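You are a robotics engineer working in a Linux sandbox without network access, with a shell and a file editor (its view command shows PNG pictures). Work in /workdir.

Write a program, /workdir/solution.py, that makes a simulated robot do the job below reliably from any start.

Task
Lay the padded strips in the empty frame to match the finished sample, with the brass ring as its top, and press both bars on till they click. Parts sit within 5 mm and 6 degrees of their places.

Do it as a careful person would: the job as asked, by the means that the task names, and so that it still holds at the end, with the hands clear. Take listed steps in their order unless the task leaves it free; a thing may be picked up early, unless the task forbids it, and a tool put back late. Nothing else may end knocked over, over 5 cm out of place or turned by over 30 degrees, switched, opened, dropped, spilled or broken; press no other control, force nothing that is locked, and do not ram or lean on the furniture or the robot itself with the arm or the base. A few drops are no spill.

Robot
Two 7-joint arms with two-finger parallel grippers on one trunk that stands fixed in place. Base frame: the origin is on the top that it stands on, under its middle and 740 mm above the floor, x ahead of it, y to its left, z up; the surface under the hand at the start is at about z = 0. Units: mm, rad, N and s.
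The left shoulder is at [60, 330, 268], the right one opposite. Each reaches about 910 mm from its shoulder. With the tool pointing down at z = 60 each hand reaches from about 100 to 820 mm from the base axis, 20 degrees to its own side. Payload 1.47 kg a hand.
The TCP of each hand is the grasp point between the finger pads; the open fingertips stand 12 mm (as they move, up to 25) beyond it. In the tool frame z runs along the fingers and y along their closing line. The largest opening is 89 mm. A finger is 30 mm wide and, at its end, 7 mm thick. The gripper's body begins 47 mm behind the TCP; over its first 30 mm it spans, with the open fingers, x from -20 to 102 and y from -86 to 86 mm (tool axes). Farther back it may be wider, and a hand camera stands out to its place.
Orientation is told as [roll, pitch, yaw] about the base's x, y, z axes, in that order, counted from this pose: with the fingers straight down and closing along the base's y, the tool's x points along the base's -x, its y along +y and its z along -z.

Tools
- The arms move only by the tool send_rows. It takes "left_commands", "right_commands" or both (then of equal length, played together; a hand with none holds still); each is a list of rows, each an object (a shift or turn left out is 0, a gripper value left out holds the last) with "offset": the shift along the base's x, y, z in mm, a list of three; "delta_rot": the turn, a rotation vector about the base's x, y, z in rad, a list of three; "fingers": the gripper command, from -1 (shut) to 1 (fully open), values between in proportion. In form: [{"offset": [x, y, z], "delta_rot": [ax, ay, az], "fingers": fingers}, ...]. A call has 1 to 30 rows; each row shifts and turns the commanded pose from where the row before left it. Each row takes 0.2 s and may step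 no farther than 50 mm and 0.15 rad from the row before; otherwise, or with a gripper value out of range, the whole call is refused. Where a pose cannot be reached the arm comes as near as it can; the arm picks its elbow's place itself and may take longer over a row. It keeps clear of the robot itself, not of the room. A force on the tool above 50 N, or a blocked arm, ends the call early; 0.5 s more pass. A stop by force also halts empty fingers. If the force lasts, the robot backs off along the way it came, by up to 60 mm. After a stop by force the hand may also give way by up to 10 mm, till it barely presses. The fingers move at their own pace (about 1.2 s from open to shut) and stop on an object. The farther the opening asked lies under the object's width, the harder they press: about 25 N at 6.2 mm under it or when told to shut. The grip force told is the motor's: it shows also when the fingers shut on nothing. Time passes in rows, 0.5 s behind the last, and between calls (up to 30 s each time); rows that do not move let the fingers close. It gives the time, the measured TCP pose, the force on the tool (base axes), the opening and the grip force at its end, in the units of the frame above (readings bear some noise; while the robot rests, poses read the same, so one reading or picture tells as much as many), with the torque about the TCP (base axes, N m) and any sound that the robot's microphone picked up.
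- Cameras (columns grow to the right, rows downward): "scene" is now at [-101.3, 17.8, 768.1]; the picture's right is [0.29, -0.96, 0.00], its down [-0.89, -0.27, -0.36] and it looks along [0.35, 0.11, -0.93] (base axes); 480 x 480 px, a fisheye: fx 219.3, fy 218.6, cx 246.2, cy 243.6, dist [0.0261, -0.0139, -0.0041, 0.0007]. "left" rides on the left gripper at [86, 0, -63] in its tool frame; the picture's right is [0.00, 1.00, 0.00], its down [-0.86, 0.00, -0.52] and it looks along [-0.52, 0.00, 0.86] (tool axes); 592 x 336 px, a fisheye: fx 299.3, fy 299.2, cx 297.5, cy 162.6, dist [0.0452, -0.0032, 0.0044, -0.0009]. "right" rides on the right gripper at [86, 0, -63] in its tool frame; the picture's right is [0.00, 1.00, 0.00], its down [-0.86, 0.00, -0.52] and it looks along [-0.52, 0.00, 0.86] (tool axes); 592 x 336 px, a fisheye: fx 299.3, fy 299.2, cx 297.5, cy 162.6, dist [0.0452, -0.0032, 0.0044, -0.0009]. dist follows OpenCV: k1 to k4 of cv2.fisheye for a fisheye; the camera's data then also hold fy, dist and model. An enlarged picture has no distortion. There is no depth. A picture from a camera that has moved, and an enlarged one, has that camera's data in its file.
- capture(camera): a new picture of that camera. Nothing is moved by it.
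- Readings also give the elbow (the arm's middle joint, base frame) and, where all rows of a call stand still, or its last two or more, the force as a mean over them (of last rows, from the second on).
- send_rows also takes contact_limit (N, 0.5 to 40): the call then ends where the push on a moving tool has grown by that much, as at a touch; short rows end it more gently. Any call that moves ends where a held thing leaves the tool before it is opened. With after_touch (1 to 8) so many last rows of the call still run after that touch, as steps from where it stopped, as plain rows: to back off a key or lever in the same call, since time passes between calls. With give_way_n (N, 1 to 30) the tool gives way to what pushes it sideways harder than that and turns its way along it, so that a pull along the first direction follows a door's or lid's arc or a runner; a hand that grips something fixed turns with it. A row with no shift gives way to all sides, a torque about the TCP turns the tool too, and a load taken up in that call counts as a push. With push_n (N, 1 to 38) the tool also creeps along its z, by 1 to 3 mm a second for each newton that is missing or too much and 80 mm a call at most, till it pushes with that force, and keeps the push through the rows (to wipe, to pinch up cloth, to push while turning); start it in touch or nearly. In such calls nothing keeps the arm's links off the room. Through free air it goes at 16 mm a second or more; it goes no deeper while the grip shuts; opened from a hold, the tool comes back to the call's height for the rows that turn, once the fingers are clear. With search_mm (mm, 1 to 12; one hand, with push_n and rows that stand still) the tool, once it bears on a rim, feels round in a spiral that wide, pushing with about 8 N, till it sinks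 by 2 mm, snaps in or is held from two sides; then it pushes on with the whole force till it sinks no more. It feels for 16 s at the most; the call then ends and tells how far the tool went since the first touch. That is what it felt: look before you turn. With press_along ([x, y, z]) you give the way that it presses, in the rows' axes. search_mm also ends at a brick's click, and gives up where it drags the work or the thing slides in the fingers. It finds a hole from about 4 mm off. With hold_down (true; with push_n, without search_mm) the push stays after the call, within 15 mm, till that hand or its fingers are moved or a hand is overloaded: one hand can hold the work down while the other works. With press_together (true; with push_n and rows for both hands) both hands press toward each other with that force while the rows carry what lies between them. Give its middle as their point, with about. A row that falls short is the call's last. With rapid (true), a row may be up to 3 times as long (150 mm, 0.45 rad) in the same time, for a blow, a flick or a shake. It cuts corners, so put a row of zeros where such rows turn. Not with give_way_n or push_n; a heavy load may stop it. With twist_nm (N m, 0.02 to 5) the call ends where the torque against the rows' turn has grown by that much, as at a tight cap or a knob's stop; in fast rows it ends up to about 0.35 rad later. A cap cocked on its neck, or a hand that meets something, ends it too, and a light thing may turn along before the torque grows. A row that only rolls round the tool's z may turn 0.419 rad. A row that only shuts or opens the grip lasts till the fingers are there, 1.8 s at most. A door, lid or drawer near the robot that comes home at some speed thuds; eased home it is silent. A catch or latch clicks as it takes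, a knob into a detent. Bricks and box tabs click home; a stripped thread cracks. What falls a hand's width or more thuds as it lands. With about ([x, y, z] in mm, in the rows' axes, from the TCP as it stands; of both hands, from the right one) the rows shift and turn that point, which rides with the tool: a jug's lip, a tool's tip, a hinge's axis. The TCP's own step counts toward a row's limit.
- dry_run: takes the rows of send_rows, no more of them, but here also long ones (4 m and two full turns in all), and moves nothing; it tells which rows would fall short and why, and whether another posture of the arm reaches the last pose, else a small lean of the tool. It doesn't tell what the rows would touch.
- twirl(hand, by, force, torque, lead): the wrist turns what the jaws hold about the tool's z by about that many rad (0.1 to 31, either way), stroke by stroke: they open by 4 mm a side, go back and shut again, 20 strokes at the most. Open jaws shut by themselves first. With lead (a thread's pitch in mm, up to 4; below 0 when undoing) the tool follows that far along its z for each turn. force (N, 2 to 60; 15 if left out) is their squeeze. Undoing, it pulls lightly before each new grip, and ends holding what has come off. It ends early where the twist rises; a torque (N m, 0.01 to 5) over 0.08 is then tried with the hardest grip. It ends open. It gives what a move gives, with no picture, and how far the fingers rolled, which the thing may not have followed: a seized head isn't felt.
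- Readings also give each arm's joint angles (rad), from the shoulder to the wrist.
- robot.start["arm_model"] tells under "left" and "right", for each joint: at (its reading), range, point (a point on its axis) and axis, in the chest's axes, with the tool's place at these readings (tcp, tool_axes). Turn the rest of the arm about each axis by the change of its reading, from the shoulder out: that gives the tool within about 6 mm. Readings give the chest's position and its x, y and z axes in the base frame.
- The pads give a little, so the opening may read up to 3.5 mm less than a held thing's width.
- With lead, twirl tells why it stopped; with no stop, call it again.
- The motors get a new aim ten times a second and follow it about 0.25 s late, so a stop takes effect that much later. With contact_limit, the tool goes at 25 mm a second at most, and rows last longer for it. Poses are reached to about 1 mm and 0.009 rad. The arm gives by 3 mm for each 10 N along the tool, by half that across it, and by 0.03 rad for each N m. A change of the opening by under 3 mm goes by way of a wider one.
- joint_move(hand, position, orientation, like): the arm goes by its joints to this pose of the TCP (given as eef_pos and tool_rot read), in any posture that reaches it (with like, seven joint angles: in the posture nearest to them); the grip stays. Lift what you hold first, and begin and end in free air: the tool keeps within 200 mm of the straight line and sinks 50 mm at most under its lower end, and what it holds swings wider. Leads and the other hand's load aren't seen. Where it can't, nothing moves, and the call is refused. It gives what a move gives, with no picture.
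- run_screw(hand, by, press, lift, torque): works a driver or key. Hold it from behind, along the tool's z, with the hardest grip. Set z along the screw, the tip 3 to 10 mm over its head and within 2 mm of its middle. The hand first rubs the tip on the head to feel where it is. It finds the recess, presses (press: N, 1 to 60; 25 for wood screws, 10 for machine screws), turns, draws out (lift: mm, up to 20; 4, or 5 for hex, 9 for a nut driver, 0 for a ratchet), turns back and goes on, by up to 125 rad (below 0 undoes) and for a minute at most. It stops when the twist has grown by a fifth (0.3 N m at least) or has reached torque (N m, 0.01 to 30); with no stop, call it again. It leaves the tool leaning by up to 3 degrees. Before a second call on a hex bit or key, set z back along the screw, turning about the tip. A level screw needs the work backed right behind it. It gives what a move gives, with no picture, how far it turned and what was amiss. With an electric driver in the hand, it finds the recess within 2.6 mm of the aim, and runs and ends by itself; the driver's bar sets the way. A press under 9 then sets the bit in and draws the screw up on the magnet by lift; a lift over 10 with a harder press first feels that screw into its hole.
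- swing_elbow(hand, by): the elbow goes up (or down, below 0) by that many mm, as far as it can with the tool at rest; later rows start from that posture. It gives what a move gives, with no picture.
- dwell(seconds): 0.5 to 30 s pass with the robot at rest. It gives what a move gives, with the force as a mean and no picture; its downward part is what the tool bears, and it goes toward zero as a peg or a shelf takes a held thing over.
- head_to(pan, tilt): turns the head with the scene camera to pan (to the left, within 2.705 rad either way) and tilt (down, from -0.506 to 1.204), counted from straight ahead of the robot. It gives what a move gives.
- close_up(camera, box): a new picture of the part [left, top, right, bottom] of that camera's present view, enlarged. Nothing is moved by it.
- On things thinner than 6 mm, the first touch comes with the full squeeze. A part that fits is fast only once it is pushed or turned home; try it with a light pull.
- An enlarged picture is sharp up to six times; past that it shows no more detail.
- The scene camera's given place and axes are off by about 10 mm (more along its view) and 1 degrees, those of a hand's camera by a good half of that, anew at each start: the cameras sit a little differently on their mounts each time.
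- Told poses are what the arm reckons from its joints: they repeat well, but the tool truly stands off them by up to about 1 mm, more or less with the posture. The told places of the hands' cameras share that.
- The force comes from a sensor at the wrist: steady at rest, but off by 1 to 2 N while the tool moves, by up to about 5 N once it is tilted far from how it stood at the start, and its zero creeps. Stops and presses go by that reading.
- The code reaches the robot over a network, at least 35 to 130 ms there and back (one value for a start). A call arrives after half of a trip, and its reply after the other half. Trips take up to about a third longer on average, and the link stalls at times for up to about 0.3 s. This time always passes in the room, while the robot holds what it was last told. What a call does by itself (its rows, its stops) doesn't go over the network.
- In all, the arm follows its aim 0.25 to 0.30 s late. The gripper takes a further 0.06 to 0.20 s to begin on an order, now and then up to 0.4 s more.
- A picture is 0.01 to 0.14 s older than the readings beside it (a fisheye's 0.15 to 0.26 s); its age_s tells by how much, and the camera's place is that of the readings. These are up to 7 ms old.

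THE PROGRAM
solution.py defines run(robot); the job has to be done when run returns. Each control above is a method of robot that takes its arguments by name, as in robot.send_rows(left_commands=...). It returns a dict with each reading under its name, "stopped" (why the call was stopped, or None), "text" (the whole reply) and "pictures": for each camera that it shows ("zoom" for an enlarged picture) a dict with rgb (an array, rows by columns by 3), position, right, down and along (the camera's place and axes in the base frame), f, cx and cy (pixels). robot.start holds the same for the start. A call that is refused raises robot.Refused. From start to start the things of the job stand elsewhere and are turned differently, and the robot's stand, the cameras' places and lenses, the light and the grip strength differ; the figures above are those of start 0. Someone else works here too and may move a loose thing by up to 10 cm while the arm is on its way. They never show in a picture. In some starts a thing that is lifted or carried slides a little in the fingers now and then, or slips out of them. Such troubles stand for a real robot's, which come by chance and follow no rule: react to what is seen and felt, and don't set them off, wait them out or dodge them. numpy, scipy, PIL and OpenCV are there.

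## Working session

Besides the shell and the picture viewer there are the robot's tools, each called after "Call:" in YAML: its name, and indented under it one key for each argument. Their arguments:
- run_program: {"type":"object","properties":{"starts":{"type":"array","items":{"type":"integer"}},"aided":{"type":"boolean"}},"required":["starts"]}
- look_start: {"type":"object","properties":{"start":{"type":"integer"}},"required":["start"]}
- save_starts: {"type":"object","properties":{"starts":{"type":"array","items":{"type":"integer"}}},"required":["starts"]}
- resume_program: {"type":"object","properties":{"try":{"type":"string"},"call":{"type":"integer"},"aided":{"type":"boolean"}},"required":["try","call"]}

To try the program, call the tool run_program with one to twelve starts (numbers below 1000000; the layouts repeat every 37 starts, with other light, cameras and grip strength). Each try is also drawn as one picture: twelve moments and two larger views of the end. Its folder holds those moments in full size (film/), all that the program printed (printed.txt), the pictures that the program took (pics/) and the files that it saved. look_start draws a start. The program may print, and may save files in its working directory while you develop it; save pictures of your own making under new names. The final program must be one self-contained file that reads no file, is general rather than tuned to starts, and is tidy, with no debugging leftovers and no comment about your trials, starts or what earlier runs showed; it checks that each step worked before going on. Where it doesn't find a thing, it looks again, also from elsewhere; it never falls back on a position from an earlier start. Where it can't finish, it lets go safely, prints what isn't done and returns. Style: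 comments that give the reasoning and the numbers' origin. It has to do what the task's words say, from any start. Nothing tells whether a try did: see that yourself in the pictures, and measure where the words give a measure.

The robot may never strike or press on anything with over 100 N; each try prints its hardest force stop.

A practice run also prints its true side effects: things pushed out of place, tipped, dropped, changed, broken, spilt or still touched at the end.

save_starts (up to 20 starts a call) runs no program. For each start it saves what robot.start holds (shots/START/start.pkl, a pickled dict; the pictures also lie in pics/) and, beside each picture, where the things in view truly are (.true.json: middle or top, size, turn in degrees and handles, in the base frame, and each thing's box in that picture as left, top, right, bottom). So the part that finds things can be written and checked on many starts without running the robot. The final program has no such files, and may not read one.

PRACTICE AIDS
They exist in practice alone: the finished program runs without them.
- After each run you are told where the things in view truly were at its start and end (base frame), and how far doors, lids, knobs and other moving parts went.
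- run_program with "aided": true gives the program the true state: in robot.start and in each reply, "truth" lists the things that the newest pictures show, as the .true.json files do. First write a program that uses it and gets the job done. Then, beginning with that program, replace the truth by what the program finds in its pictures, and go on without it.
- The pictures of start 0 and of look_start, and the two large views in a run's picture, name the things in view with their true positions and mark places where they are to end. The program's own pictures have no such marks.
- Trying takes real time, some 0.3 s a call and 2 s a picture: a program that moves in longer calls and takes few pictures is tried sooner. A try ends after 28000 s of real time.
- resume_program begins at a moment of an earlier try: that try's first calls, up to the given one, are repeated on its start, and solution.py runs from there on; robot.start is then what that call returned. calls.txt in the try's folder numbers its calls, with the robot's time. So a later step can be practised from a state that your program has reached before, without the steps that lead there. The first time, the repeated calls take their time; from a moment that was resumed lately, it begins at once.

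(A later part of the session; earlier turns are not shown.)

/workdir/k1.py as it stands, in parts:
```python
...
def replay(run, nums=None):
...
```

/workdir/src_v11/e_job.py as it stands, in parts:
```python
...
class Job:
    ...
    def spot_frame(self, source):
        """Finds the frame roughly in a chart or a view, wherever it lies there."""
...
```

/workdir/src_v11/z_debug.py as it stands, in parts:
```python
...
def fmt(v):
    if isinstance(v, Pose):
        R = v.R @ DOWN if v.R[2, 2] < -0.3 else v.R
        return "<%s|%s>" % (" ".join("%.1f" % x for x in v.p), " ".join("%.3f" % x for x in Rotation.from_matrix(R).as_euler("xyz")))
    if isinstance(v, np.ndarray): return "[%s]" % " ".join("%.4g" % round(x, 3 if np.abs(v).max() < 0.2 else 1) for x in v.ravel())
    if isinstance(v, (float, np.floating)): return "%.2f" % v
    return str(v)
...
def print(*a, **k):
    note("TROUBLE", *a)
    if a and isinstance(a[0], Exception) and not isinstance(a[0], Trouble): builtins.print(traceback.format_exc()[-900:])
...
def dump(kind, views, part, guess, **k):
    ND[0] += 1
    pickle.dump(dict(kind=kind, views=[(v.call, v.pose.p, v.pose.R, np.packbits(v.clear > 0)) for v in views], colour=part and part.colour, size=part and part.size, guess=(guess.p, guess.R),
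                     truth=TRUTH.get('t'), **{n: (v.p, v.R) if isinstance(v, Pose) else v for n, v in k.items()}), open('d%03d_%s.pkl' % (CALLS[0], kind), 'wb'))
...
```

```bash
cd /workdir && sed -n 1,120p src/e_job.py; sed -n 455,860p src/e_job.py
```

```text
# ---------------------------------------------------------------------------- the job

DEPTH = 5.5       # how far the tips reach down a strip's sides; it drops that far when let go
ASIDE = 3.5       # how far off its place a strip is lowered: more than all errors together
OVERRUN = 0.4     # how far past its place it is slid, which closes up the ones before it
DEEP = 10.0       # the same for a part that is to be tipped: loosened, it still stays between them
TIPPED = 0.65     # how far it is tipped in the hand; the lower finger then just clears the table
SWEEP = 24.0      # the level stroke with which the upper finger rolls it the rest of the way
HOVER = 112.0     # from this height the hand's camera sees all four rails
SNAP = 1.5        # how far a bar sinks as it clicks, felt with the fingertips
DIP = 8.0         # in a tight gap, how much lower one end is held than the middle
STEPS = 24        # allowed for one part; it needs two, and two more each time it is put down
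TOP = FLOOR + HIGH
LEANS = (0, 0.3, -0.3, 0.45, -0.45, 0.6, -0.6, 0.85, -0.85)   # of a hand, to get past the robot


@dataclass
class Grasp:
    arm: Arm
    part: Part
    tool: Pose
    held: Pose      # the part in the tool's axes
    width: float    # of the part between the fingers
    opening: float  # of the fingers on their way down
    direct: bool    # held like this, the part can go straight to its place
    slid: bool = False    # it may hang lower or more aslant than held says
    tries: int = 0        # how often it has set out for its place in this hold


def load_of(part, held):
    """A held part as balls in the tool's axes."""
    radius = part.half[2] + 2
    ends = held([(radius - 2 - part.half[0], 0, 0), (part.half[0] + 2 - radius, 0, 0)])
    return chain(*ends, radius)


def best_offset(half):
    """Where along a part it is best held: the camera sees 68 mm of it, and the end must show."""
    return min(0, 68 - half)


def near_any(point, places):
    return any(np.linalg.norm((point - place)[:2]) < 28 for place in places)


def lifted(tool, by):
    """Drawn back along the fingers."""
    return tool.shifted(-by * tool.R[:, 2])


class Job:
    def __init__(self, robot):
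        self.robot, self.readings, self.furniture = robot, dict(robot.start), []
        self.arms = [Arm(robot, hand, self.readings, self.furniture) for hand in HANDS]
        self.arms[0].other, self.arms[1].other = self.arms[::-1]
        self.scene_mount = np.zeros(6)
        self.frame = self.sample = self.lay = self.chart = self.table = self.holding = None
        self.parts, self.ready = [], False
        self.pushed_from = []   # where the fingers have gone down to push something

    # ------------------------------------------------------------------------ finding things

    def scene(self, box=None):
        if box is None:
            return View(self.robot.capture(camera="scene")["pictures"]["scene"], self.scene_mount)
        reply = self.robot.close_up(camera="scene", box=[int(np.clip(v, 0, 480)) for v in box])
        return View(reply["pictures"]["zoom"], self.scene_mount)

    def block_sample(self, view, margin=18):
        view.block_box(self.sample, (-OUTER - margin, -150, -50), (OUTER + margin, 150, 20))

    def read_the_sample(self):
        """Looks up the pattern, enlarged so that its seams show."""
        for pan in (0.0, 0.3, -0.3):
            # At this tilt the picture's middle rows hold the whole table and the easel.
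            self.robot.head_to(pan=pan, tilt=1.1)
            self.robot.dwell(seconds=0.5)
            u, v = find_sample(self.scene())
            found = read_sample(self.scene((u - 45, v - 45, u + 45, v + 45)))
            if found:
                break
        else:
            raise Trouble("the sample can't be made out")
        if pan:
            self.robot.head_to(pan=0.0, tilt=1.1)
            self.robot.dwell(seconds=0.5)
        self.sample, self.lay, colours = found
        self.parts = []
        for n, x, y, length, along_x in cabin():
            along = self.lay @ (X if along_x else Y)
            slot = Pose(self.lay @ (x, y, FLOOR + HIGH / 2), axes_of(along, Z))
            self.parts.append(Part(colours[n], (length, WIDE if n else SQUARE, HIGH), slot))
        for side in (1, -1):
            self.parts.append(Part("brown", BAR, Pose((0, side * PEG_ACROSS, RAIL + BAR[2] / 2))))

    def survey(self):
        """Charts the table from the scene camera, with both arms out of the way."""
        for arm in self.arms:
            arm.park()
        views = [self.scene(box) for box in ((50, 135, 260, 345), (146, 120, 346, 320),
                                             (232, 135, 442, 345))]
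        body = np.vstack([POLE] + [arm.body() for arm in self.arms])
        for view in views:
            view.block_balls(body[:, :3], body[:, 3] + 8)
            self.block_sample(view)
        self.chart = Chart(views, (-40, -1020), (820, 1020))
        self.table = self.chart.find_table()
        table, (_, right, _), (far, left, _) = self.table
        foot = Pose.flat(*self.sample.p[:2], 0, np.arctan2(*self.sample.R[1::-1, 0]))
        # Walls border the table behind and at the right, a cabinet its far part at the left.
        # The easel is the leaning sample with all behind it, and the ledge that it stands on.
        self.furniture[:] = [(table, (far, -3e3, -1e3), (3e3, 3e3, 3e3)),
                             (table, (-3e3, -3e3, -1e3), (3e3, right, 3e3)),
                             (table, (250, left, -1e3), (3e3, 3e3, 3e3)),
                             (self.sample, (-118, -125, -200), (118, 145, 8)),
                             (foot, (-105, -75, 0), (105, 150, 35))]

    def calibrate(self, arm):
        if misfit > 9 + 3 * part.doubts:
            raise self.mirage(part, f"what was taken for {part} is {patch.length:.0f} mm long")
        return min(patch.ends) > 0 and misfit < 9

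    # ------------------------------------------------------------------------ taking and moving

    def slot_tools(self, part, held):
        """The tool's poses with the part in its place, either way round."""
        return [self.frame @ part.slot @ Pose(R=turn(Z, a)) @ held.inv() for a in (0, np.pi)]

    def overlooks(self, tool):
        """Poses turned like tool whose camera stands just inside the frame's nearest rail."""
        R = straight_down(tool)
        middle = self.frame.p + 32 * R[:, 0] + HOVER * Z
        toward = (tool.p - middle) * (1, 1, 0)
        return [Pose(middle + share * toward, R) for share in (0, 0.4, 0.8)]

    def way_in(self, arm, part, held):
        """A pose to look at the frame from and the pose that lays the part, or None."""
        ways = []
        for tool in self.slot_tools(part, held):
            # It starts above and beside its place, and the same hand presses it afterward.
            start = tool.shifted(Z * 60 + 10 * unit((tool.p - arm.shoulder) * (1, 1, 0)))
            poses = self.overlooks(tool) + [tool, start, tool.shifted(tool.R[:, 0] * held.p[0])]
            q, gaps = arm.feasible(poses, part.size[1] + 8, NO_LOAD)
            for i in range(3):
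                if min(gaps[3:].min(), gaps[i] - 5) > 0:
                    cost = np.abs(q[i] - arm.q).max() + i + max(0, 25 - gaps[3]) / 10
                    ways.append((cost, poses[i], tool))
        return min(ways, key=lambda way: way[0])[1:] if ways else None

    def placers(self, part):
        """The arms that reach the part's place."""
        held = Pose((best_offset(part.half[0]), 0, fingertip(WIDE) + HIGH / 2 - DEPTH), DOWN)
        return [arm for arm in self.arms if self.way_in(arm, part, held)]

    @staticmethod
    def holds(part, pose, skew):
        """The ways to take the part from above with the fingers turned by skew, and their costs.

        Each is a grasp that has no arm yet.
        """
        up = np.abs(pose.R[2]).argmax()
        # A part that isn't upright is taken by its face and backing, so that it can be tipped.
        ways = [(pose, 1 if up == 2 else 2)]
        if up == 2 and part.is_square:
            ways.append((pose @ Pose.flat(0, 0, 0, np.pi / 2), 1))
        elif upright(pose) and part.size[0] < 75:
            ways.append((pose, 0))
        # A bar's hard cap must lie wholly between the pads or, upside down, well under the tips.
        depth = CAP + 2 if part.is_bar and up == 2 else DEPTH if upright(pose) else DEEP
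        # 5 mm at each finger; where they didn't get down, on the part or beside it, less or more.
        room = (10, 7, 14)[len(part.failed) % 3]
        for (pose, closing), flip in itertools.product(ways, (1, -1)):
            z, y = pose.R[:, up] * np.sign(pose.R[2, up]), flip * pose.R[:, closing]
            top = Pose(pose.p + z * part.half[up], axes_of(np.cross(y, z), z))
            half = part.half[3 - up - closing]
            width = part.width(pose.R) if closing else part.size[0]
            opening = room + min(width / np.cos(skew) + 30 * np.tan(skew),
                                 width * np.cos(skew) + 2 * half * np.sin(skew))
            best = best_offset(half)
            offsets = {best, *(s * max(0, half - 14) for s in (-1, -0.6, -0.3, 0.3, 0.6, 1))}
            for offset, lean, twist in itertools.product(offsets, LEANS, {skew, -skew}):
                tips, R = (offset, 0, -depth), turn(Y, lean) @ DOWN
                square, tool = (lifted(top @ Pose(tips, turn(Z, a) @ R), fingertip(width))
                                for a in (0, twist))
                plain = (lean == skew == 0 and closing == 1 and upright(pose)
                         and -0.3 * half <= offset - best <= (half < 50) * 0.3 * half)
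                # Fingers that shut askew turn the part square to them, more or less.
                yield (abs(offset - best) / 15 + abs(lean) * 10 + 2 * (closing == 0),
                       Grasp(None, part, tool, square.inv() @ pose, width, min(opening, 89),
                             direct=plain, slid=skew > 0))

    def crowding(self, part, tools, openings):
        """For each of the hand's poses, a cost of coming near other parts, rails or the table."""
        near = [(self.place_of(p), -p.half, p.half) for p in self.parts if p.pose and p is not part]
        near += [(slid(self.frame, (0, 0, k * np.pi / 2)), (-OUTER, INNER, 0), (OUTER, OUTER, RAIL))
                 for k in range(4)]
        balls = np.array([np.column_stack([tool(hand[:, :3]), hand[:, 3]])
                          for tool, hand in zip(tools, map(hand_balls, openings))])
        return (2 * np.maximum(0, 4 - box_gaps(balls, near))
                + 100 * ((balls[..., 2] - balls[..., 3]).min(1) < 2))

    def best_grasp(self, part, pose=None, skews=(0, 0.3, 0.6)):
        """The best way to take the part as it lies, or None; askew only if no other is left."""
        costs, grasps = zip(*self.holds(part, pose or part.pose, skews[0]))
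        tools, ranked = [g.tool for g in grasps], []
        costs = costs + self.crowding(part, tools, [g.opening for g in grasps])
        poses = tools + [lifted(tool, 45) for tool in tools]
        for arm in self.arms:
            q, gaps = arm.feasible(poses, grasps[0].opening, NO_LOAD)
            gaps = gaps.reshape(2, -1).min(0)
            for i in np.flatnonzero(gaps > 0):
                failed = sum(g.arm is arm and np.linalg.norm(g.tool.p - tools[i].p) < 15
                             and np.trace(g.tool.R.T @ tools[i].R) > 2.96 for g in part.failed)
                ranked.append((costs[i] + 20 * failed + np.abs(q[i] - arm.q).max() + 2 * arm.parked
                               + np.interp(gaps[i], (0, 3, 20), (20, 4, 0)), arm, grasps[i]))
        # Putting it down to take it anew is worth a cost of 25.
        best = (80, None)
        for cost, arm, grasp in sorted(ranked, key=lambda r: r[0]):
            if cost >= best[0]:
                break
            direct = grasp.direct and self.way_in(arm, part, grasp.held) is not None
            cost += 25 * (not direct)
            if cost < best[0]:
                best = (cost, replace(grasp, arm=arm, direct=direct,
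                                      tool=lifted(grasp.tool, arm.tip_error),
                                      held=grasp.held.shifted(Z * arm.tip_error)))
        return self.best_grasp(part, pose, skews[1:]) if best[1] is None and skews[1:] else best[1]

    def take(self, part):
        """Grips the part and lifts it clear, unless it lies so near its place as to be pushed."""
        whole = self.measure(part)
        grasp, near_home = self.best_grasp(part), self.nearly_home(part)
        # Where two pushes haven't put it right, it is taken out again.
        part.pushes += near_home
        near_home = near_home and part.pushes % 3 > 0
        if grasp is None or (len(part.failed) > 2 and not near_home):
            self.shove(part)
            return
        # With an end hidden it could be the other strip of its colour: it's put out in the open.
        arm, grasp.direct = grasp.arm, grasp.direct and whole
        self.approach(grasp, part)
        if near_home:
            if not part.is_bar:
                self.push_home(arm, part)
            self.press_home(arm, part, arm.clicks)
            return
        if arm.feel(grasp.tool):
            arm.settle(grasp.tool, 0.6)
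        elif not upright(part.pose) and arm.pose.p[2] - grasp.tool.p[2] < DEEP - DEPTH + 0.5:
            # That isn't deep enough to tip it, but it is to carry it to where there is more room.
            arm.move(lifted(arm.aim, 0.7))
            grasp.slid = True
        else:
            part.failed.append(grasp)
            raise Trouble(f"the fingers didn't get down beside {part}")
        arm.grip(0)
        note("grip", arm.hand, arm.pose, want=grasp.tool.p, width=arm.opening, direct=grasp.direct, skew=grasp.slid)
        self.check_grip(grasp, part)
        # The pads have put it midway between them.
        held = arm.pose.inv() @ grasp.tool @ grasp.held
        grasp.held = Pose(held.p * (1, 0, 1), grasp.held.R)
        arm.load = load_of(part, grasp.held)
        self.holding = grasp
        # Back the way that the fingers came, which is known to be free, and then up.
        back = lifted(arm.aim, 45)
        lowest = (back(arm.load[:, :3])[:, 2] - arm.load[:, 3]).min()
        up = back.shifted(Z * max(0, CLUTTER + 18 - lowest))
        arm.move(lifted(arm.aim, 12), back, up, step=15)
        self.still_held(grasp, part)

    @staticmethod
    def check_grip(grasp, part):
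        """The opening reads 0.2 mm under the size, so it tells a strip's width from its height."""
        gripped, part.felt = grasp.arm.opening, None
        allowed = 2.0 if grasp.width > 30 or grasp.width == STEM else 0.9
        if abs(gripped + 0.2 - grasp.width) > allowed:
            part.misgrips += 1
            part.fell |= part.is_bar
            widths = [w for w in map(part.width, part.rolls)
                      if abs(gripped + 0.2 - w) < (2.0 if w == STEM else 0.4)]
            if gripped < 2:
                part.doubted.append(part.pose.p)
            aslant = grasp.slid or part.failed or part.misgrips > len(widths) + 1
            if gripped < STEM - 2 or not aslant:
                part.felt = widths[0] if widths else None
                grasp.arm.grip(grasp.opening)
                raise Trouble(f"the fingers shut to {gripped:.1f} mm on {part}")
            # On bare table it will come to lie on one of its faces.
            grasp.width, grasp.slid, grasp.direct = gripped, True, False
        part.misgrips = 0

    def push(self, part, level, pushes, gap, newtons):
        """Makes the best of these pushes with the shut fingers; gives how far the thing went.

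        Each is the point to push on and the way to go, both in level's axes, and a cost.
        The fingers go down gap mm behind that point.
        """
        options, yaws = [], np.arange(8) * np.pi / 4
        for (point, way, cost), yaw, lean in itertools.product(pushes, yaws, LEANS):
            R = turn(Z, yaw) @ turn(Y, lean) @ DOWN
            # The shut fingertips measure 30 by 14 mm.
            tips = box_points((-15, -7, fingertip(0)), (15, 7, fingertip(0))) @ R.T
            back = unit(way) * ((tips @ unit(way)).max() + gap)
            options.append((level @ Pose(point - back - Z * tips[:, 2].min(), R),
                            level.R @ (way + gap * unit(way)), cost + 10 * abs(lean)))
        starts, ways, costs = zip(*options)
        # A push that is needed again from the same place hasn't worked.
        costs += 3 * self.crowding(part, starts, [0] * len(starts)) + [
            20 * sum(near_any(start.p, [p]) for p in self.pushed_from) for start in starts]
        poses = [*starts, *(s.shifted(Z * 45) for s in starts), *map(Pose.shifted, starts, ways)]
        ranked = []
        for arm in self.arms:
            gaps = arm.feasible(poses, 0)[1].reshape(3, -1).min(0)
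            ranked += [(costs[i] - min(gaps[i], 10) / 2, i, arm) for i in np.flatnonzero(gaps > 0)]
        if not ranked:
            raise Trouble(f"no hand can get at {part or 'the frame'}")
        _, i, arm = min(ranked, key=lambda r: r[0])
        start, way, went = lifted(starts[i], arm.tip_error), ways[i], 0
        note("push", arm.hand, start, way=way, cost=_)
        self.pushed_from.append(start.p)
        arm.grip(0)
        arm.travel(start.shifted(Z * 45))
        if arm.feel(start):
            arm.feel(start.shifted(way), newtons)
            went = max(0, (arm.pose.p - start.p) @ unit(way) - gap)
        arm.move(arm.aim.shifted(-4 * unit(way)), arm.aim.shifted(Z * 50 - 4 * unit(way)))
        arm.grip(32)
        return went * unit(way)

    def shove(self, part):
        """Pushes a part that can't be gripped by 35 mm toward more room."""
        level, half = part.footprint()
        room = self.room(~self.occupied(part))
        outline = box_points(-half * (1, 1, 0), half * (1, 1, 0), 5)
        spots = [(X, 0), (-X, 0), *itertools.product((Y, -Y), (-0.7, 0, 0.7))]
        pushes = [((X * at - way) * half, 35 * way,
                   -np.minimum(self.chart.at(room, level(outline + 35 * way)), 25).mean())
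                  for way, at in spots]
        part.failed.clear()
        part.doubts += 1
        # A strip slides at under 1 N; more means that it has met something.
        part.pose = part.pose.shifted(self.push(part, level, pushes, 4, 3.0))

    def shift_frame(self):
        """Pushes the frame away from a shoulder where someone has moved it too near to work in."""
        self.look_at_frame()
        note("frame", self.frame)
        if self.placers(self.left_over()[0]):
            return
        supposed, pushes = copy.copy(self), []
        for way in (Y, X, -X):
            for far in range(5, 101, 5):
                supposed.frame = self.frame @ Pose(way * far)
                if all(supposed.placers(part) for part in self.left_over()):
                    # Outward if it can be, as trays stand close by at its sides; but it
                    # should stay within 50 mm of its place.
                    cost = far / 5 - 20 * self.frame.R[0] @ way + 25 * (far > 40)
                    # Drawn by the inside of its leading rail or bar, it runs straighter than
                    # pushed from behind. The fingertips stay above the felt and the trays.
                    ahead = way * INNER + Z * (TRAY + 1.5)
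                    if way[1] and self.parts[-2].done:
                        ahead = way * (PEG_ACROSS - BAR[1] / 2) + Z * (TOP + 2)
                    pushes += [(ahead, way * (far + 6), cost),
                               (Z * (TRAY + 1.5) - way * OUTER, way * (far + 6), cost + 5)]
                    break
        if not pushes:
            raise Trouble("no hand reaches into the frame")
        # It slides at about 2 N.
        self.frame = self.frame.shifted(self.push(None, self.frame, pushes, 6, 7.0))

    def free_table(self, points):
        """Which of the points lie on the table, clear of the easel and the robot's white feet."""
        table, low, high = self.table
        free = box_distance(table.inv()(points), low, high) < -5
        for arm in self.arms:
            free &= np.linalg.norm((points - arm.shoulder)[..., :2], axis=-1) > 70
        for pose, low, high in self.furniture:
            free &= box_distance(pose.inv()(points), low, high) > 5
        return free

    def occupied(self, part):
        """The chart's cells that the frame, the other loose parts, furniture or robot stand on."""
        chart = self.chart
        taken = ~self.free_table(chart.points) | chart.within(Pose(), np.array([50, 50]))
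        taken |= chart.within(self.frame, np.array([OUTER, RING + 15]), 10)
        for other in self.left_over():
            if other.pose and other is not part:
                taken |= chart.within(*other.footprint(), 5)
        return taken

    @staticmethod
    def room(free):
        """For each of the chart's cells, how far it is to the nearest one that isn't free."""
        cells = cv2.distanceTransform(np.pad(free, 1).astype(np.uint8), cv2.DIST_L2, 5)
        return cells[1:-1, 1:-1] * Chart.CELL

    def approach(self, grasp, part):
        """To 45 mm short of the grasp."""
        arm, above = grasp.arm, lifted(grasp.tool, 45)
        try:
            if np.abs(arm.postures([above])[0][0] - arm.q).max() > 0.5:
                arm.travel(above)
            arm.move(above, opening=grasp.opening)
        except Trouble:
            part.failed.append(grasp)
            raise
        if abs(arm.opening - grasp.opening) > 1.5:
            arm.grip(grasp.opening)

    def let_go(self, part, pose):
        self.holding.arm.load, self.holding, part.pose = NO_LOAD, None, pose
        part.failed, part.mirages, part.doubted = [], [], []
        part.searched, part.facing = 1.0, np.zeros(2)

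    def still_held(self, grasp, part):
        if grasp.arm.opening < grasp.width - 5:
            raise Trouble(f"{part} slipped out of the fingers")

    def in_hand(self, grasp, part, view):
        """Measures how the held part sits: between the pads it can only slide and pitch."""
        tool, best = grasp.arm.pose, (0, grasp.held)
        # Its edges can't be told against another part of its colour.
        view = copy.copy(view)
        for other in self.parts:
            if other is not part and other.pose and kind(other) == kind(part):
                view.block_box(self.place_of(other), -other.half - 3, other.half + 3)
        for along in sorted(np.arange(-198, 199, 9), key=abs):
            guess = grasp.held @ Pose(X * along)
            if abs(guess.p[0]) < part.half[0] + 10 and best[0] < 0.55:
                # Most often it sits as it was taken, so that is believed more readily.
                for belief, depth, pitch in ((1.0, 0.3, 0.004), (0.8, 2.5, 0.08)):
                    fit = fit_part([view], part, tool @ guess, (5, 0.5, depth, 0.002, pitch, 0.005),
                                   (5, 2.5, 1))
                    # The end under the camera tells the place well; the far one only roughly.
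                    near, far = fit.ends[::1 if guess.R[0, 0] > 0 else -1]
                    sure = (fit.score * top_agrees(view, part, fit.pose) * belief
                            * (near if near >= 0 else far / 2) * (0.8 if along else 1))
                    best = max(best, (sure, tool.inv() @ fit.pose), key=lambda b: b[0])
        note("in hand", grasp.held, best[1], sure=best[0])
        dump("hand", [view], part, tool @ grasp.held, tool=tool)
        return best

    def free_spots(self, grasp, part, axes):
        """Where the held part, turned to axes and any yaw, can be put, as (x, y, yaw, tool)."""
        arm, chart, free = grasp.arm, self.chart, ~self.occupied(part)
        # Closing fills in the places of the parts that have been taken away since.
        room = np.maximum(*(self.room(free & (cv2.morphologyEx(
            np.uint8(chart.like[ground] > 0.5), cv2.MORPH_CLOSE, chart.disc(22)) > 0))
            for ground in ("wood", "tray")))
        balls = np.vstack([hand_balls(grasp.width + 8), arm.load])
        # Close to the robot the hands can hardly turn, and the floor there passes for the table.
        places = chart.points[::12, ::12][room[::12, ::12] > 30] * (1, 1, 0)
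        places, spots = places[places[:, 0] > 240], []
        for yaw in np.arange(0, 2 * np.pi, np.pi / 8):
            tool = part.resting(0, 0, turn(Z, yaw) @ axes, 0) @ grasp.held.inv()
            centres = tool(balls[:, :3])
            low = centres[:, 2] - balls[:, 3] < CLUTTER
            spare = (chart.at(room, places[:, None] + centres[low]) - balls[low, 3]).min(1)
            # The chart is good to about 10 mm.
            spots += [(np.linalg.norm(p - arm.pose.p) / 200 + np.linalg.norm(p - self.frame.p) / 100
                       - min(s, 45) / 8 + 5 * near_any(p, part.put),
                       *p[:2], yaw, tool.shifted(p)) for p, s in zip(places, spare) if s > 12]
        spots = sorted(spots, key=lambda spot: spot[0])[:900]
        if not spots:
            return []
        q, gaps = arm.feasible([spot[-1].shifted(Z * up) for up in (0, 65) for spot in spots],
                               grasp.width + 8)
        order = sorted(np.flatnonzero(gaps.reshape(2, -1).min(0) > 12),
                       key=lambda i: spots[i][0] + np.abs(q[i] - arm.q).max())
        return [spots[i][1:] for i in order]

    def set_down(self, grasp, part):
        """Puts the part where it can be taken better, tipping it a quarter turn toward upright."""
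        arm, up = grasp.arm, np.abs(part.pose.R[2]).argmax()
        y, z = grasp.held.R[1].round(), np.eye(3)[up] * np.sign(part.pose.R[2, up])
        level = axes_of(np.cross(y, z), z).T
        # Rolled about x, the face that looks along +y or -y comes up.
        way = 0 if upright(part.pose) or grasp.slid else level[1, 2] or 1
        spots = self.free_spots(grasp, part, turn(X, way * TIPPED) @ level)
        grasp.tries += 1
        if not spots:
            raise Trouble(f"there is no room to put {part} down")

        def outcome(spot):
            return part.resting(*spot[:2], turn(Z, spot[2]) @ turn(X, way * np.pi / 2) @ level, 0)

        def handy(spot):
            again = self.best_grasp(part, outcome(spot), skews=(0,))
            return again and again.direct

        placers = self.placers(part)
        likely = [spot for spot in spots
                  if any(270 < np.hypot(*(spot[:2] - a.shoulder[:2])) < 660 for a in placers)]
        spot = next(filter(handy, likely[:8]), (likely or spots)[0])
        tool = spot[-1]
        note("set down", np.array(spot[:3]), tool, way=way)
        part.put.append(outcome(spot).p)
        arm.travel(tool.shifted(Z * 65))
        self.still_held(grasp, part)
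        if arm.feel(tool.shifted(Z * (TRAY + 8)), 3.0, step=5):
            arm.feel(tool.shifted(Z * -6), 2.0, step=2)
        if grasp.slid or arm.pose.p[2] > tool.p[2] + TRAY + 4:
            # If it hangs aslant, its lower end touches first; 8 N turn it level between the pads.
            arm.feel(tool.shifted(Z * -6), 8.0)
        note("down", arm.pose, want=tool.p, force=arm.force)
        if arm.pose.p[2] > tool.p[2] + TRAY + 8 and not grasp.slid:
            raise Trouble(f"{part} met something above the table")
        arm.grip(grasp.width + (4.5 if way else 8))
        self.let_go(part, outcome(spot))
        part.fell |= bool(way or grasp.slid)
        if way:
            part.facing = part.pose.R[:2, 2]
            # Loosened, it leans back on the upper finger, which rolls it over its edge.
            arm.move(arm.aim.shifted(turn(Z, spot[2]) @ Y * -way * SWEEP + 2 * Z), step=4)
        arm.move(lifted(arm.aim, 20), lifted(arm.aim, 20).shifted(Z * 50), step=20)
        peek(arm, part)

    # ------------------------------------------------------------------------ laying

    def over_frame(self, grasp, part):
        """Carries the part over the frame and measures both; gives the pose that lays it."""
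        arm = grasp.arm
        for _ in range(3):
            way = self.way_in(arm, part, grasp.held)
```

```bash
cd /workdir && cat src/b_arm.py
```

```text
# ---------------------------------------------------------------------------- the arms

# Straight up, an arm is out of the other's way and hides little from the scene camera.
PARKED = np.array([0.8, -0.1, 0.0, 0.6, 0.0, 0.5, 0.0])

# The links as chains of balls, read off pictures of the arm standing straight up:
# the joint that carries it, from, to (from the shoulder, y toward the other arm) and radius.
LINKS = [(1, (0, 0, 0), (0, 10, 0), 55), (2, (0, 75, 0), (0, 60, 100), 52),
         (2, (0, 60, 100), (0, 0, 170), 50), (3, (0, 0, 170), (52, 0, 293), 52),
         (4, (52, -70, 293), (-25, -65, 320), 48), (4, (-25, -65, 320), (-25, -30, 430), 46),
         (4, (-25, -30, 430), (-25, 0, 500), 46), (5, (-25, 0, 500), (-25, -10, 635), 45),
         (5, (-25, -10, 635), (-25, -50, 635), 45), (6, (-25, 0, 635), (-101, 0, 635), 45),
         (6, (-101, 0, 635), (-101, 0, 740), 42)]


def chain(a, b, radius):
    """Balls (x, y, z, radius) along a line, no farther apart than their radius."""
    count = int(np.linalg.norm(np.subtract(b, a)) / radius) + 2
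    return np.linspace((*a, radius), (*b, radius), count)


# The scene camera's pole, with its foot and the bracket above that.
POLE = np.vstack([chain((0, 0, 5), (0, 0, 30), 48), chain((0, 0, 60), (0, 0, 100), 30),
                  chain((-50, 0, 102), (45, 0, 102), 26), chain((0, 0, 120), (-130, 0, 760), 22)])


NO_LOAD = np.zeros((0, 4))
CAMERA = np.array([86.0, 0, -63])   # a hand camera's place in the tool's axes


def fingertip(opening):
    """How far the tips stand beyond the TCP: each finger swings on a link of 55 mm."""
    return np.sqrt(55 ** 2 - ((opening - 18) / 2) ** 2) - 30.04


def straight_down(tool):
    """The tool's axes if it pointed straight down with its fingers closing the same way."""
    return turn(Z, np.arctan2(-tool.R[0, 1], tool.R[1, 1])) @ DOWN


def hand_balls(opening):
    """The gripper with its camera as balls in the tool's axes."""
    tip, y = fingertip(opening), opening / 2
    balls = [(0, 0, -75, 35), (0, 0, -110, 40), (88, 0, -68, 18), (55, 0, -85, 20),
             (-38, 0, -90, 20)]
    for s in (1, -1):
        balls += [(x, s * (y + 3.5), tip - 3.5, 3.5) for x in (-11.5, 0, 11.5)]
        balls += [(x, s * (y + 7), tip - 24, 7) for x in (-8, 8)]
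        balls += [(0, s * (y + 14), tip - 45, 14), (0, s * (y + 26), -50, 16)]
    return np.array(balls, float)


def in_sight(tool, points):
    """Which points a hand's camera shows well: within its picture and short of the fingers."""
    x, y, z = np.moveaxis(tool.inv()(points) - CAMERA, -1, 0)
    return (-x > 0.03 * z) & (-x < 0.74 * z) & (np.abs(y) < 1.1 * z)


def ball_gaps(a, b):
    """For each set of balls in a, the least gap to any ball in b."""
    apart = np.sqrt(np.maximum((a[..., :3] ** 2).sum(-1)[..., None] + (b[:, :3] ** 2).sum(-1)
                               - 2 * a[..., :3] @ b[:, :3].T, 0))
    return (apart - a[..., 3:] - b[:, 3]).min((-1, -2))


def box_gaps(balls, boxes):
    """For each set of balls, the least gap to any of the boxes (pose, low, high)."""
    gaps = [(box_distance(pose.inv()(balls[..., :3]), low, high) - balls[..., 3]).min(-1)
            for pose, low, high in boxes]
    return np.min(gaps + [np.full(balls.shape[:-2], 1e3)], 0)


class Arm:
    """One arm: what it can reach, what it would meet, and its moves."""

    def __init__(self, robot, hand, readings, furniture):
        self.robot, self.hand, self.readings, self.furniture = robot, hand, readings, furniture
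        model = robot.start["arm_model"][hand]
        chest = Pose(robot.start["chest position"], np.array(robot.start["chest axes"]).T)
        self.limits = np.array(model["range"]).T
        self.points, self.axes = chest(model["point"]), unit(np.array(model["axis"]) @ chest.R.T)
        self.tcp = chest @ Pose(model["tcp"], np.array(model["tool_axes"]).T)
        # The model is told for the start's angles; move it to where all angles are zero.
        R, p = self.links(-np.array([model["at"]]))
        self.points = np.einsum("ijk,ik->ij", R[0, :7], self.points) + p[0, :7]
        self.axes = np.einsum("ijk,ik->ij", R[0, :7], self.axes)
        self.tcp = Pose(p[0, 7], R[0, 7]) @ self.tcp
        self.shoulder = self.points[0]
        inward = (1, -np.sign(self.shoulder[1]), 1)
        chains = [chain(self.shoulder + np.multiply(a, inward),
                        self.shoulder + np.multiply(b, inward), r) for _, a, b, r in LINKS]
        self.link_balls = np.vstack(chains)
        self.link_of = np.concatenate([[link[0]] * len(c) for link, c in zip(LINKS, chains)])
        self.column = chain((*self.shoulder[:2], 45), self.shoulder, 50)
        self.foot = np.array([(*(self.shoulder * (1, 1, 0) + 50 * turn(Z, a) @ X), 14)
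                              for a in np.arange(0, 2 * np.pi, np.pi / 8)])
        self.other = None
        self.mount = np.zeros(6)      # the correction of its camera's told place
        self.tip_error = 0.0          # how much farther its tips reach than the camera says
        self.load = NO_LOAD           # what it carries, as balls in the tool's axes
        self.clicks = 0               # how many the microphone has picked up during its moves
        self.aim = self.pose          # the pose last commanded; rows count from there

    @property
    def pose(self):
        R = Rotation.from_euler("xyz", self.readings[self.hand + "_tool_rot"]).as_matrix()
        return Pose(self.readings[self.hand + "_eef_pos"], R @ DOWN)

    @property
    def q(self):
        return np.array(self.readings[self.hand + "_joint angles"])

    @property
    def opening(self):
        return float(np.clip(self.readings[self.hand + "_gripper_width"], 0, 89))

    @property
    def force(self):
        return np.array(self.readings[self.hand + "_ft_force"])

    @property
    def parked(self):
        return np.abs(self.q - PARKED)[:6].max() < 0.25

    def links(self, q):
        """How each link is turned and shifted from the zero posture, for many postures."""
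        R, p = [np.tile(np.eye(3), (len(q), 1, 1))], [np.zeros((len(q), 3))]
        for point, axis, angle in zip(self.points, self.axes, q.T):
            K, angle = np.cross(np.eye(3), axis), angle[:, None, None]
            step = np.eye(3) + np.sin(angle) * K + (1 - np.cos(angle)) * (K @ K)
            p.append(p[-1] + np.einsum("nij,nj->ni", R[-1], point - step @ point))
            R.append(R[-1] @ step)
        return np.stack(R, 1), np.stack(p, 1)

    def tool_at(self, q):
        R, p = self.links(q[None])
        return Pose(p[0, 7], R[0, 7]) @ self.tcp

    def postures(self, poses):
        """Joint angles for each pose with the elbow upright, and whether they reach it well."""
        goal_p, goal_R = np.array([t.p for t in poses]), np.array([t.R for t in poses])
        out = goal_p - 200 * goal_R[:, :, 2] - self.shoulder
        bearing = np.arctan2(out[:, 1], out[:, 0])
        yaw = np.arctan2(-goal_R[:, 0, 1], goal_R[:, 1, 1])
        q = np.tile([0, 0.3, 0, 1.8, 0, 1.0, 0], (len(poses), 1))
        q[:, 0], q[:, 6] = np.sign(self.axes[0, 2]) * np.array([bearing,
                                                                wrap(np.pi - yaw + bearing)])
        for _ in range(22):
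            R, p = self.links(q)
            tcp = R[:, 7] @ self.tcp.p + p[:, 7]
            twist = np.cross(R[:, 7] @ self.tcp.R, goal_R, axis=1).sum(2) / 2
            error = np.hstack([(goal_p - tcp) / 300, twist])
            axes = np.einsum("nijk,ik->nij", R[:, :7], self.axes)
            levers = tcp[:, None] - np.einsum("nijk,ik->nij", R[:, :7], self.points) - p[:, :7]
            Jt = np.concatenate([np.cross(axes, levers) / 300, axes], 2)
            Jt[:, 2] = 0
            step = (Jt @ np.linalg.solve(Jt.transpose(0, 2, 1) @ Jt + 1e-3 * np.eye(6),
                                         error[..., None]))[..., 0]
            q += step / np.maximum(np.abs(step).max(1, keepdims=True) / 0.4, 1)
        q[:, 6] = wrap(q[:, 6])
        # Close to a joint's end or with a straight arm, rows make the elbow swing far out.
        room = np.minimum(q - self.limits[0], self.limits[1] - q)
        return q, ((np.abs(error).max(1) < 1e-3) & (room.min(1) > 0.12) & (room[:, 6] > 0.2)
                   & (q[:, 3] > 0.62) & (np.abs(q[:, 4]) < 2))

    def balls(self, q, opening, load=None):
        """The balls of the links and those of the hand with its load, for many postures."""
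        R, p = self.links(q)
        hand = np.vstack([hand_balls(opening), self.load if load is None else load])
        links = np.einsum("nijk,ik->nij", R[:, self.link_of], self.link_balls[:, :3])
        in_hand = self.tcp(hand[:, :3]) @ R[:, 7].transpose(0, 2, 1) + p[:, 7:]
        return [np.dstack([centres, np.tile(radii, (len(q), 1))]) for centres, radii in
                ((links + p[:, self.link_of], self.link_balls[:, 3]), (in_hand, hand[:, 3]))]

    def body(self, q=None):
        links, hand = self.balls((self.q if q is None else q)[None], self.opening)
        return np.vstack([self.foot, self.column, links[0], hand[0]])

    def clearance(self, q, opening, load=None):
        """The gap to the furniture and to the robot itself, with the other arm parked."""
        links, hand = self.balls(q, opening, load)
        moving = np.concatenate([links, hand], 1)
        forearm = np.concatenate([links[:, self.link_of >= 5], hand], 1)
        # The controller keeps a hand up to 31 mm off the arms' columns, by how it is turned.
        column = np.minimum(ball_gaps(forearm, self.column), ball_gaps(moving, self.other.column))
        # Lower down it reckons with wide open fingers, and keeps those 45 mm off an arm's foot.
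        foot = ball_gaps(self.balls(q, 89, NO_LOAD)[1], self.other.foot)
        # The furniture is known from the scene camera only, to about 10 mm.
        return np.min([box_gaps(moving, self.furniture) - 10, column - 31, foot - 45,
                       ball_gaps(moving, np.vstack([POLE, self.other.body(PARKED)])) - 8,
                       (links[..., 2] - links[..., 3]).min(1) - CLUTTER], 0)

    def feasible(self, poses, opening, load=None):
        q, reached = self.postures(poses)
        gaps = np.full(len(q), -1e3)
        if reached.any():
            gaps[reached] = self.clearance(q[reached], opening, load)
        return q, gaps

    def call(self, control, **arguments):
        try:
            reply = getattr(self.robot, control)(**arguments)
        except self.robot.Refused as why:
            raise Refusal(f"{control} was refused: {why}") from None
        self.readings.update(reply)
        self.clicks += any(line.startswith("heard") and ("snap" in line or "click" in line)
                           for line in reply["text"].splitlines())
        return reply

    def move(self, *poses, opening=None, step=30.0, **options):
        """In straight lines through the poses, step mm a row; the fingers move meanwhile."""
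        rows, last = [], self.aim
        for pose in poses:
            shift, twist = pose.p - last.p, rotvec(pose.R @ last.R.T)
            count = int(max(np.linalg.norm(shift) / step, np.linalg.norm(twist) / 0.1)) + 1
            rows += [{"offset": (shift / count).tolist(), "delta_rot": (twist / count).tolist()}
                     for _ in range(count)]
            last = pose
        if opening is not None:
            rows[0]["fingers"] = opening / 44.5 - 1
        reply = self.call("send_rows", **{self.hand + "_commands": rows}, **options)
        strayed = np.linalg.norm(self.pose.p - last.p) > 4
        self.aim = self.pose if reply["stopped"] or strayed else last
        if not options and (reply["stopped"] or strayed):
            raise Trouble(f"the {self.hand} arm fell short: {reply['stopped']}")
        return reply

    def feel(self, pose, newtons=4.0, step=4.0):
        """Slowly to the pose, stopping at a touch; tells whether it got there freely."""
        reply = self.move(pose, step=step, contact_limit=newtons)
        return not reply["stopped"] and np.linalg.norm(self.pose.p - pose.p) < 3

    def settle(self, pose, within=0.35):
        """The joints stick about a millimetre short of their aim, so it aims past by the miss."""
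        rest = self.force
        for _ in range(3):
            shift, twist = pose.p - self.pose.p, rotvec(pose.R @ self.pose.R.T)
            if (max(np.abs(shift).max(), 80 * np.abs(twist).max()) < within
                    or np.linalg.norm(self.force - rest) > 5):
                break
            self.move(Pose(self.aim.p + shift, turn(twist, 1.0) @ self.aim.R))

    def grip(self, opening):
        self.call("send_rows", **{self.hand + "_commands": [{"fingers": opening / 44.5 - 1}]})

    def passable(self, a, b, margin):
        """Whether the joints can go straight from a to b, no nearer to things than at its ends."""
        q = np.linspace(a, b, int(np.abs(b - a).max() / 0.04) + 2)
        gaps, hand = self.clearance(q, self.opening), self.balls(q, self.opening)[1]
        heights = (hand[..., 2] - hand[..., 3]).min(1)
        R, p = self.links(q)
        tcp = R[:, 7] @ self.tcp.p + p[:, 7]
        # The last two are joint_move's own bounds of 200 and 50 mm, with a margin.
        return (gaps.min() > min(margin, gaps[0], gaps[-1]) - 2
                and heights.min() > min(CLUTTER + 10, heights[0], heights[-1]) - 2
                and np.linalg.norm(tcp - np.linspace(tcp[0], tcp[-1], len(q)), axis=1).max() < 180
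                and tcp[:, 2].min() > min(tcp[0, 2], tcp[-1, 2]) - 40)

    def stopovers(self, goal, many):
        """Postures above and beside the straight way to goal, to go round by."""
        straight, nodes = np.linspace(self.q, goal, 3 if many else 5), []
        for q in straight:
            out = (self.tool_at(q).p - self.shoulder) * (1, 1, 0)
            spots = [out, 380 * unit(out)]
            if many:
                # Drawn in or swung aside, a long part has room to turn clear of the easel.
                spots += [270 * unit(out)] + [0.85 * turn(Z, a) @ out for a in (0.3, -0.3)]
            found, reached = self.postures([
                Pose.flat(*(self.shoulder + spot)[:2], z, np.pi + np.arctan2(spot[1], spot[0]))
                @ Pose(R=DOWN) for spot in spots for z in (125, 210, 360)])
            nodes += [(*posture[:6], wrist) for posture in found[reached]
                      for wrist in (straight[:, 6] if many else q[6:])]
        nodes = np.array([PARKED, *nodes])
        return nodes[self.clearance(nodes, self.opening) > 10]

    def route(self, goal, refused, many, margin):
        """The postures on the quickest free way to goal, or None; low ways are preferred."""
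        if not refused and self.passable(self.q, goal, margin):
            return [goal]
        nodes = np.vstack([self.q, goal, self.stopovers(goal, many)])
        heights = np.array([self.tool_at(n).p[2] for n in nodes])
        # Seconds at 0.8 rad/s and one for each stop; a dropped part falls less from a low way.
        cost = np.abs(nodes[:, None] - nodes).max(-1) / 0.8 + 1 + heights / 200
        for leg in refused:
            cost[np.ix_(*(np.abs(nodes - end).max(1) < 0.15 for end in leg))] = np.inf
        checked = set()
        while True:
            total, before = dijkstra(cost, indices=0, return_predecessors=True)
            if np.isinf(total[1]):
                return None
            way = [1]
            while way[0]:
                way.insert(0, before[way[0]])
            # A blocked way is most often blocked near its ends, so those legs are tried first.
            legs = list(zip(way, way[1:]))
            for leg in legs[-1:] + legs[:-1]:
                if leg not in checked and not self.passable(*nodes[list(leg)], margin):
                    cost[leg] = np.inf
                    break
                checked.add(leg)
            else:
                return list(nodes[way[1:]])

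    def joint_move(self, q, pose=None):
        pose = pose or self.tool_at(q)
        rpy = Rotation.from_matrix(pose.R @ DOWN).as_euler("xyz")
        reply = self.call("joint_move", hand=self.hand, position=pose.p.tolist(),
                          orientation=rpy.tolist(), like=q.tolist())
        self.aim = self.pose if reply["stopped"] else pose
        if reply["stopped"]:
            raise Trouble(f"the {self.hand} arm was stopped: {reply['stopped']}")

    def go(self, goal, pose=None):
        """By a free way to the posture goal; round another way where a leg is refused."""
        refused = []
        while True:
            way = (self.route(goal, refused, False, 15) or self.route(goal, refused, True, 15)
                   or self.route(goal, refused, True, 0))
            if way is None:
                raise Refusal(f"the {self.hand} arm finds no free way")
            try:
                for k, q in enumerate(way, 1):
                    self.joint_move(q, pose if k == len(way) else None)
                return
            except Refusal:
                refused.append((self.q, q))
                note("refused", self.pose, self.tool_at(q), q=self.q * 10, to=q * 10)
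                if len(refused) == 3:
                    raise

    def park(self):
        if not self.parked:
            self.go(np.append(PARKED[:6], self.q[6] / 2))

    def travel(self, pose):
        """To the pose through free air, once the other arm is out of the way."""
        self.other.park()
        q, reached = self.postures([pose])
        if not reached[0]:
            raise Trouble(f"the {self.hand} arm can't reach {pose.p.round()}")
        self.go(q[0], pose)

    def look(self):
        """A picture from the hand, without what the fingers and the robot's own body hide."""
        # A picture is up to 0.26 s old, so the arm must have stood still for that long.
        self.call("dwell", seconds=0.5)
        view = View(self.robot.capture(camera=self.hand)["pictures"][self.hand], self.mount)
        y, tip = self.opening / 2, fingertip(self.opening)
        for s, (x, thick, back) in itertools.product((1, -1), ((16, 9, -1), (16, 19, 16),
                                                               (18, 30, 36), (20, 45, 52))):
            view.block_box(self.pose, (-x, s * (y - 0.5), -45), (x, s * (y + thick), tip - back))
        body = np.vstack([POLE, self.foot, self.column, self.other.foot, self.other.column])
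        view.block_balls(body[:, :3], body[:, 3])
        return view
```

```bash
cd /workdir && sed -n 1093,1185p src/e_job.py; cat src/f_run.py; ./build.sh r1.py >/dev/null; cp /tmp/final_049.py solution.py; cat fake.py; cat > k5.py <<'EOF'
from k1 import *
j=replay('049_start261')
for f in j.furniture: print(fmt(f[0]),np.round(f[1]),np.round(f[2]))
print(j.spot_frame(j.chart),fmt(j.frame))
for p in j.parts: print(p, p.pose and fmt(p.pose))
pickle.dump(0,open('/tmp/x','wb'))
EOF
OMP_NUM_THREADS=1 python3 k5.py; tail -30 runs/049_start261/calls.txt | cut -c1-220
```

```text
    def prepare(self):
        """Reads the sample, finds the frame and the parts, and fits the cameras to them."""
        if not self.furniture:
            # Nothing is known of the room yet, but straight up from the start the way is free.
            for arm in self.arms:
                arm.joint_move(PARKED)
        self.read_the_sample()
        self.survey()
        if not self.spot_frame(self.chart):
            raise Trouble("the frame can't be found")
        for arm in sorted(self.arms, key=lambda a: -np.linalg.norm(a.shoulder - self.frame.p)):
            self.calibrate(arm)
            note("calibrated", arm.hand, self.frame, mount=arm.mount * (1, 1, 1, 100, 100, 100), tip=arm.tip_error)
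        self.calibrate_scene()
        self.resurvey()
        self.ready = True
        save(self, "prep")

    def step(self):
        """The next thing to do, from what is known now."""
        grasp = self.holding
        if not self.ready:
            self.prepare()
        elif grasp is None and not self.placers(self.left_over()[0]):
            self.shift_frame()
        elif grasp is None:
            self.take(self.left_over()[0])
        elif not grasp.direct or grasp.tries > 1:
            # After two failures in one hold, the hold itself is in doubt.
            grasp.slid |= grasp.tries > 1
            self.set_down(grasp, grasp.part)
        else:
            grasp.tries += 1
            (self.fit_bar if grasp.part.is_bar else self.lay_strip)(grasp, grasp.part)

    def left_over(self):
        return [part for part in self.parts if not part.done]

    def recover(self):
        """After trouble: a lost part is written off, and the hands go up out of the clutter."""
        grasp = self.holding
        if grasp:
            # Fingers that have lost their part need a moment to shut.
            grasp.arm.call("dwell", seconds=0.5)
            if grasp.arm.opening < grasp.width - 5:
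                fell_at = grasp.arm.pose @ grasp.held
                self.let_go(grasp.part, Pose.flat(*fell_at.p[:2], 13, fell_at.yaw))
                grasp.part.fell = True
        for arm in self.arms:
            if arm.pose.p[2] < 95:
                arm.move(arm.aim.shifted(Z * (100 - arm.aim.p[2])), step=15, contact_limit=20)
            if not self.ready:
                # The scene camera is needed next.
                arm.park()

    def attempt(self, action):
        """Tells whether the action went through; if not, says why and makes the hands safe."""
        for next_action in (action, self.recover):
            try:
                next_action()
                return next_action is action
            except FAILURES as why:
                print(why)
        return False

    def work(self):
        """Steps on until all is done, or until STEPS in a row have finished no part."""
        fruitless = 0
        while (self.left_over() or not self.ready) and fruitless < STEPS:
            before = len(self.left_over())
            self.attempt(self.step)
            fruitless += 1 if self.ready else STEPS / 4
            if len(self.left_over()) < before:
                fruitless = 0
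                save(self, "p%02d" % (18 - len(self.left_over())))
                note("saved", 18 - len(self.left_over()), real=time.time() - T0)

    def release_here(self):
        """Lowers what is held onto whatever lies under it and lets go."""
        grasp, arm = self.holding, self.holding.arm
        arm.feel(Pose((*arm.aim.p[:2], 20), arm.aim.R), 3.0)
        arm.grip(grasp.width + 12)
        self.let_go(grasp.part, None)
        self.recover()

    def leave(self):
        """Puts down what is still held and takes both hands away."""
        if self.holding:
            self.attempt(lambda: self.set_down(self.holding, self.holding.part))
        if self.holding:
            self.attempt(self.release_here)
        for arm in self.arms:
            self.attempt(arm.park)


def run(robot):
    job = Job(robot)
    job.work()
    job.leave()
    if not job.ready:
        print("Not done: the sample or the frame couldn't be made out, so nothing was laid.")
    elif job.left_over():
        print("Not done:", ", ".join(map(str, job.left_over())))
    else:
        print("All strips are laid and both bars are on.")
from off import *
class Fake:
    class Refused(Exception): pass
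    def __init__(s): s.start={}
def job_of(path):
    j=load(Fake(),path); lib.JOB=j; return j
def parked(j):
    for a in j.arms:
        j.readings[a.hand+'_joint angles']=PARKED.copy(); t=a.tool_at(PARKED)
        j.readings[a.hand+'_eef_pos']=t.p; j.readings[a.hand+'_tool_rot']=Rotation.from_matrix(t.R@DOWN).as_euler('xyz'); j.readings[a.hand+'_gripper_width']=34; a.aim=t
<0.0 0.0 0.0|0.000 0.000 0.023> [  716. -3000. -1000.] [3000. 3000. 3000.]
<0.0 0.0 0.0|0.000 0.000 0.023> [-3000. -3000. -1000.] [3000. -869. 3000.]
<0.0 0.0 0.0|0.000 0.000 0.023> [  250.   477. -1000.] [3000. 3000. 3000.]
<613.9 -133.9 126.0|1.098 -0.001 -1.553> [-118 -125 -200] [118 145   8]
<613.9 -133.9 0.0|0.000 0.000 -1.553> [-105  -75    0] [105 150  35]
True <347.5 -162.5 0.0|0.000 0.000 -1.571>
the white piece of 172 mm None
the white piece of 152 mm None
the pink piece of 132 mm None
the pink piece of 112 mm None
the cream piece of 92 mm None
the cream piece of 72 mm None
the yellow piece of 52 mm None
the yellow piece of 32 mm None
the red piece of 32 mm None
the green piece of 52 mm None
the green piece of 72 mm None
the orange piece of 92 mm None
the orange piece of 112 mm None
the blue piece of 132 mm None
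the blue piece of 152 mm None
the teal piece of 172 mm None
the teal piece of 192 mm None
a bar None
a bar None
397 637.5 s joint_move
398 638.6 s dwell
399 638.6 s capture
400 641.9 s joint_move
401 643.0 s dwell
402 643.1 s capture
403 645.2 s joint_move
404 647.2 s joint_move
405 649.4 s joint_move
406 651.7 s joint_move
407 652.8 s dwell
408 652.8 s capture
409 658.3 s joint_move
410 659.4 s dwell
411 659.4 s capture
412 661.6 s joint_move
413 663.6 s joint_move
414 665.8 s joint_move
415 667.2 s joint_move
416 668.3 s dwell
417 668.4 s capture
418 673.2 s joint_move
419 675.0 s joint_move
420 676.1 s dwell
421 676.2 s capture
422 679.3 s joint_move
423 680.4 s dwell
424 680.5 s capture
425 684.2 s joint_move
426 686.2 s joint_move
```

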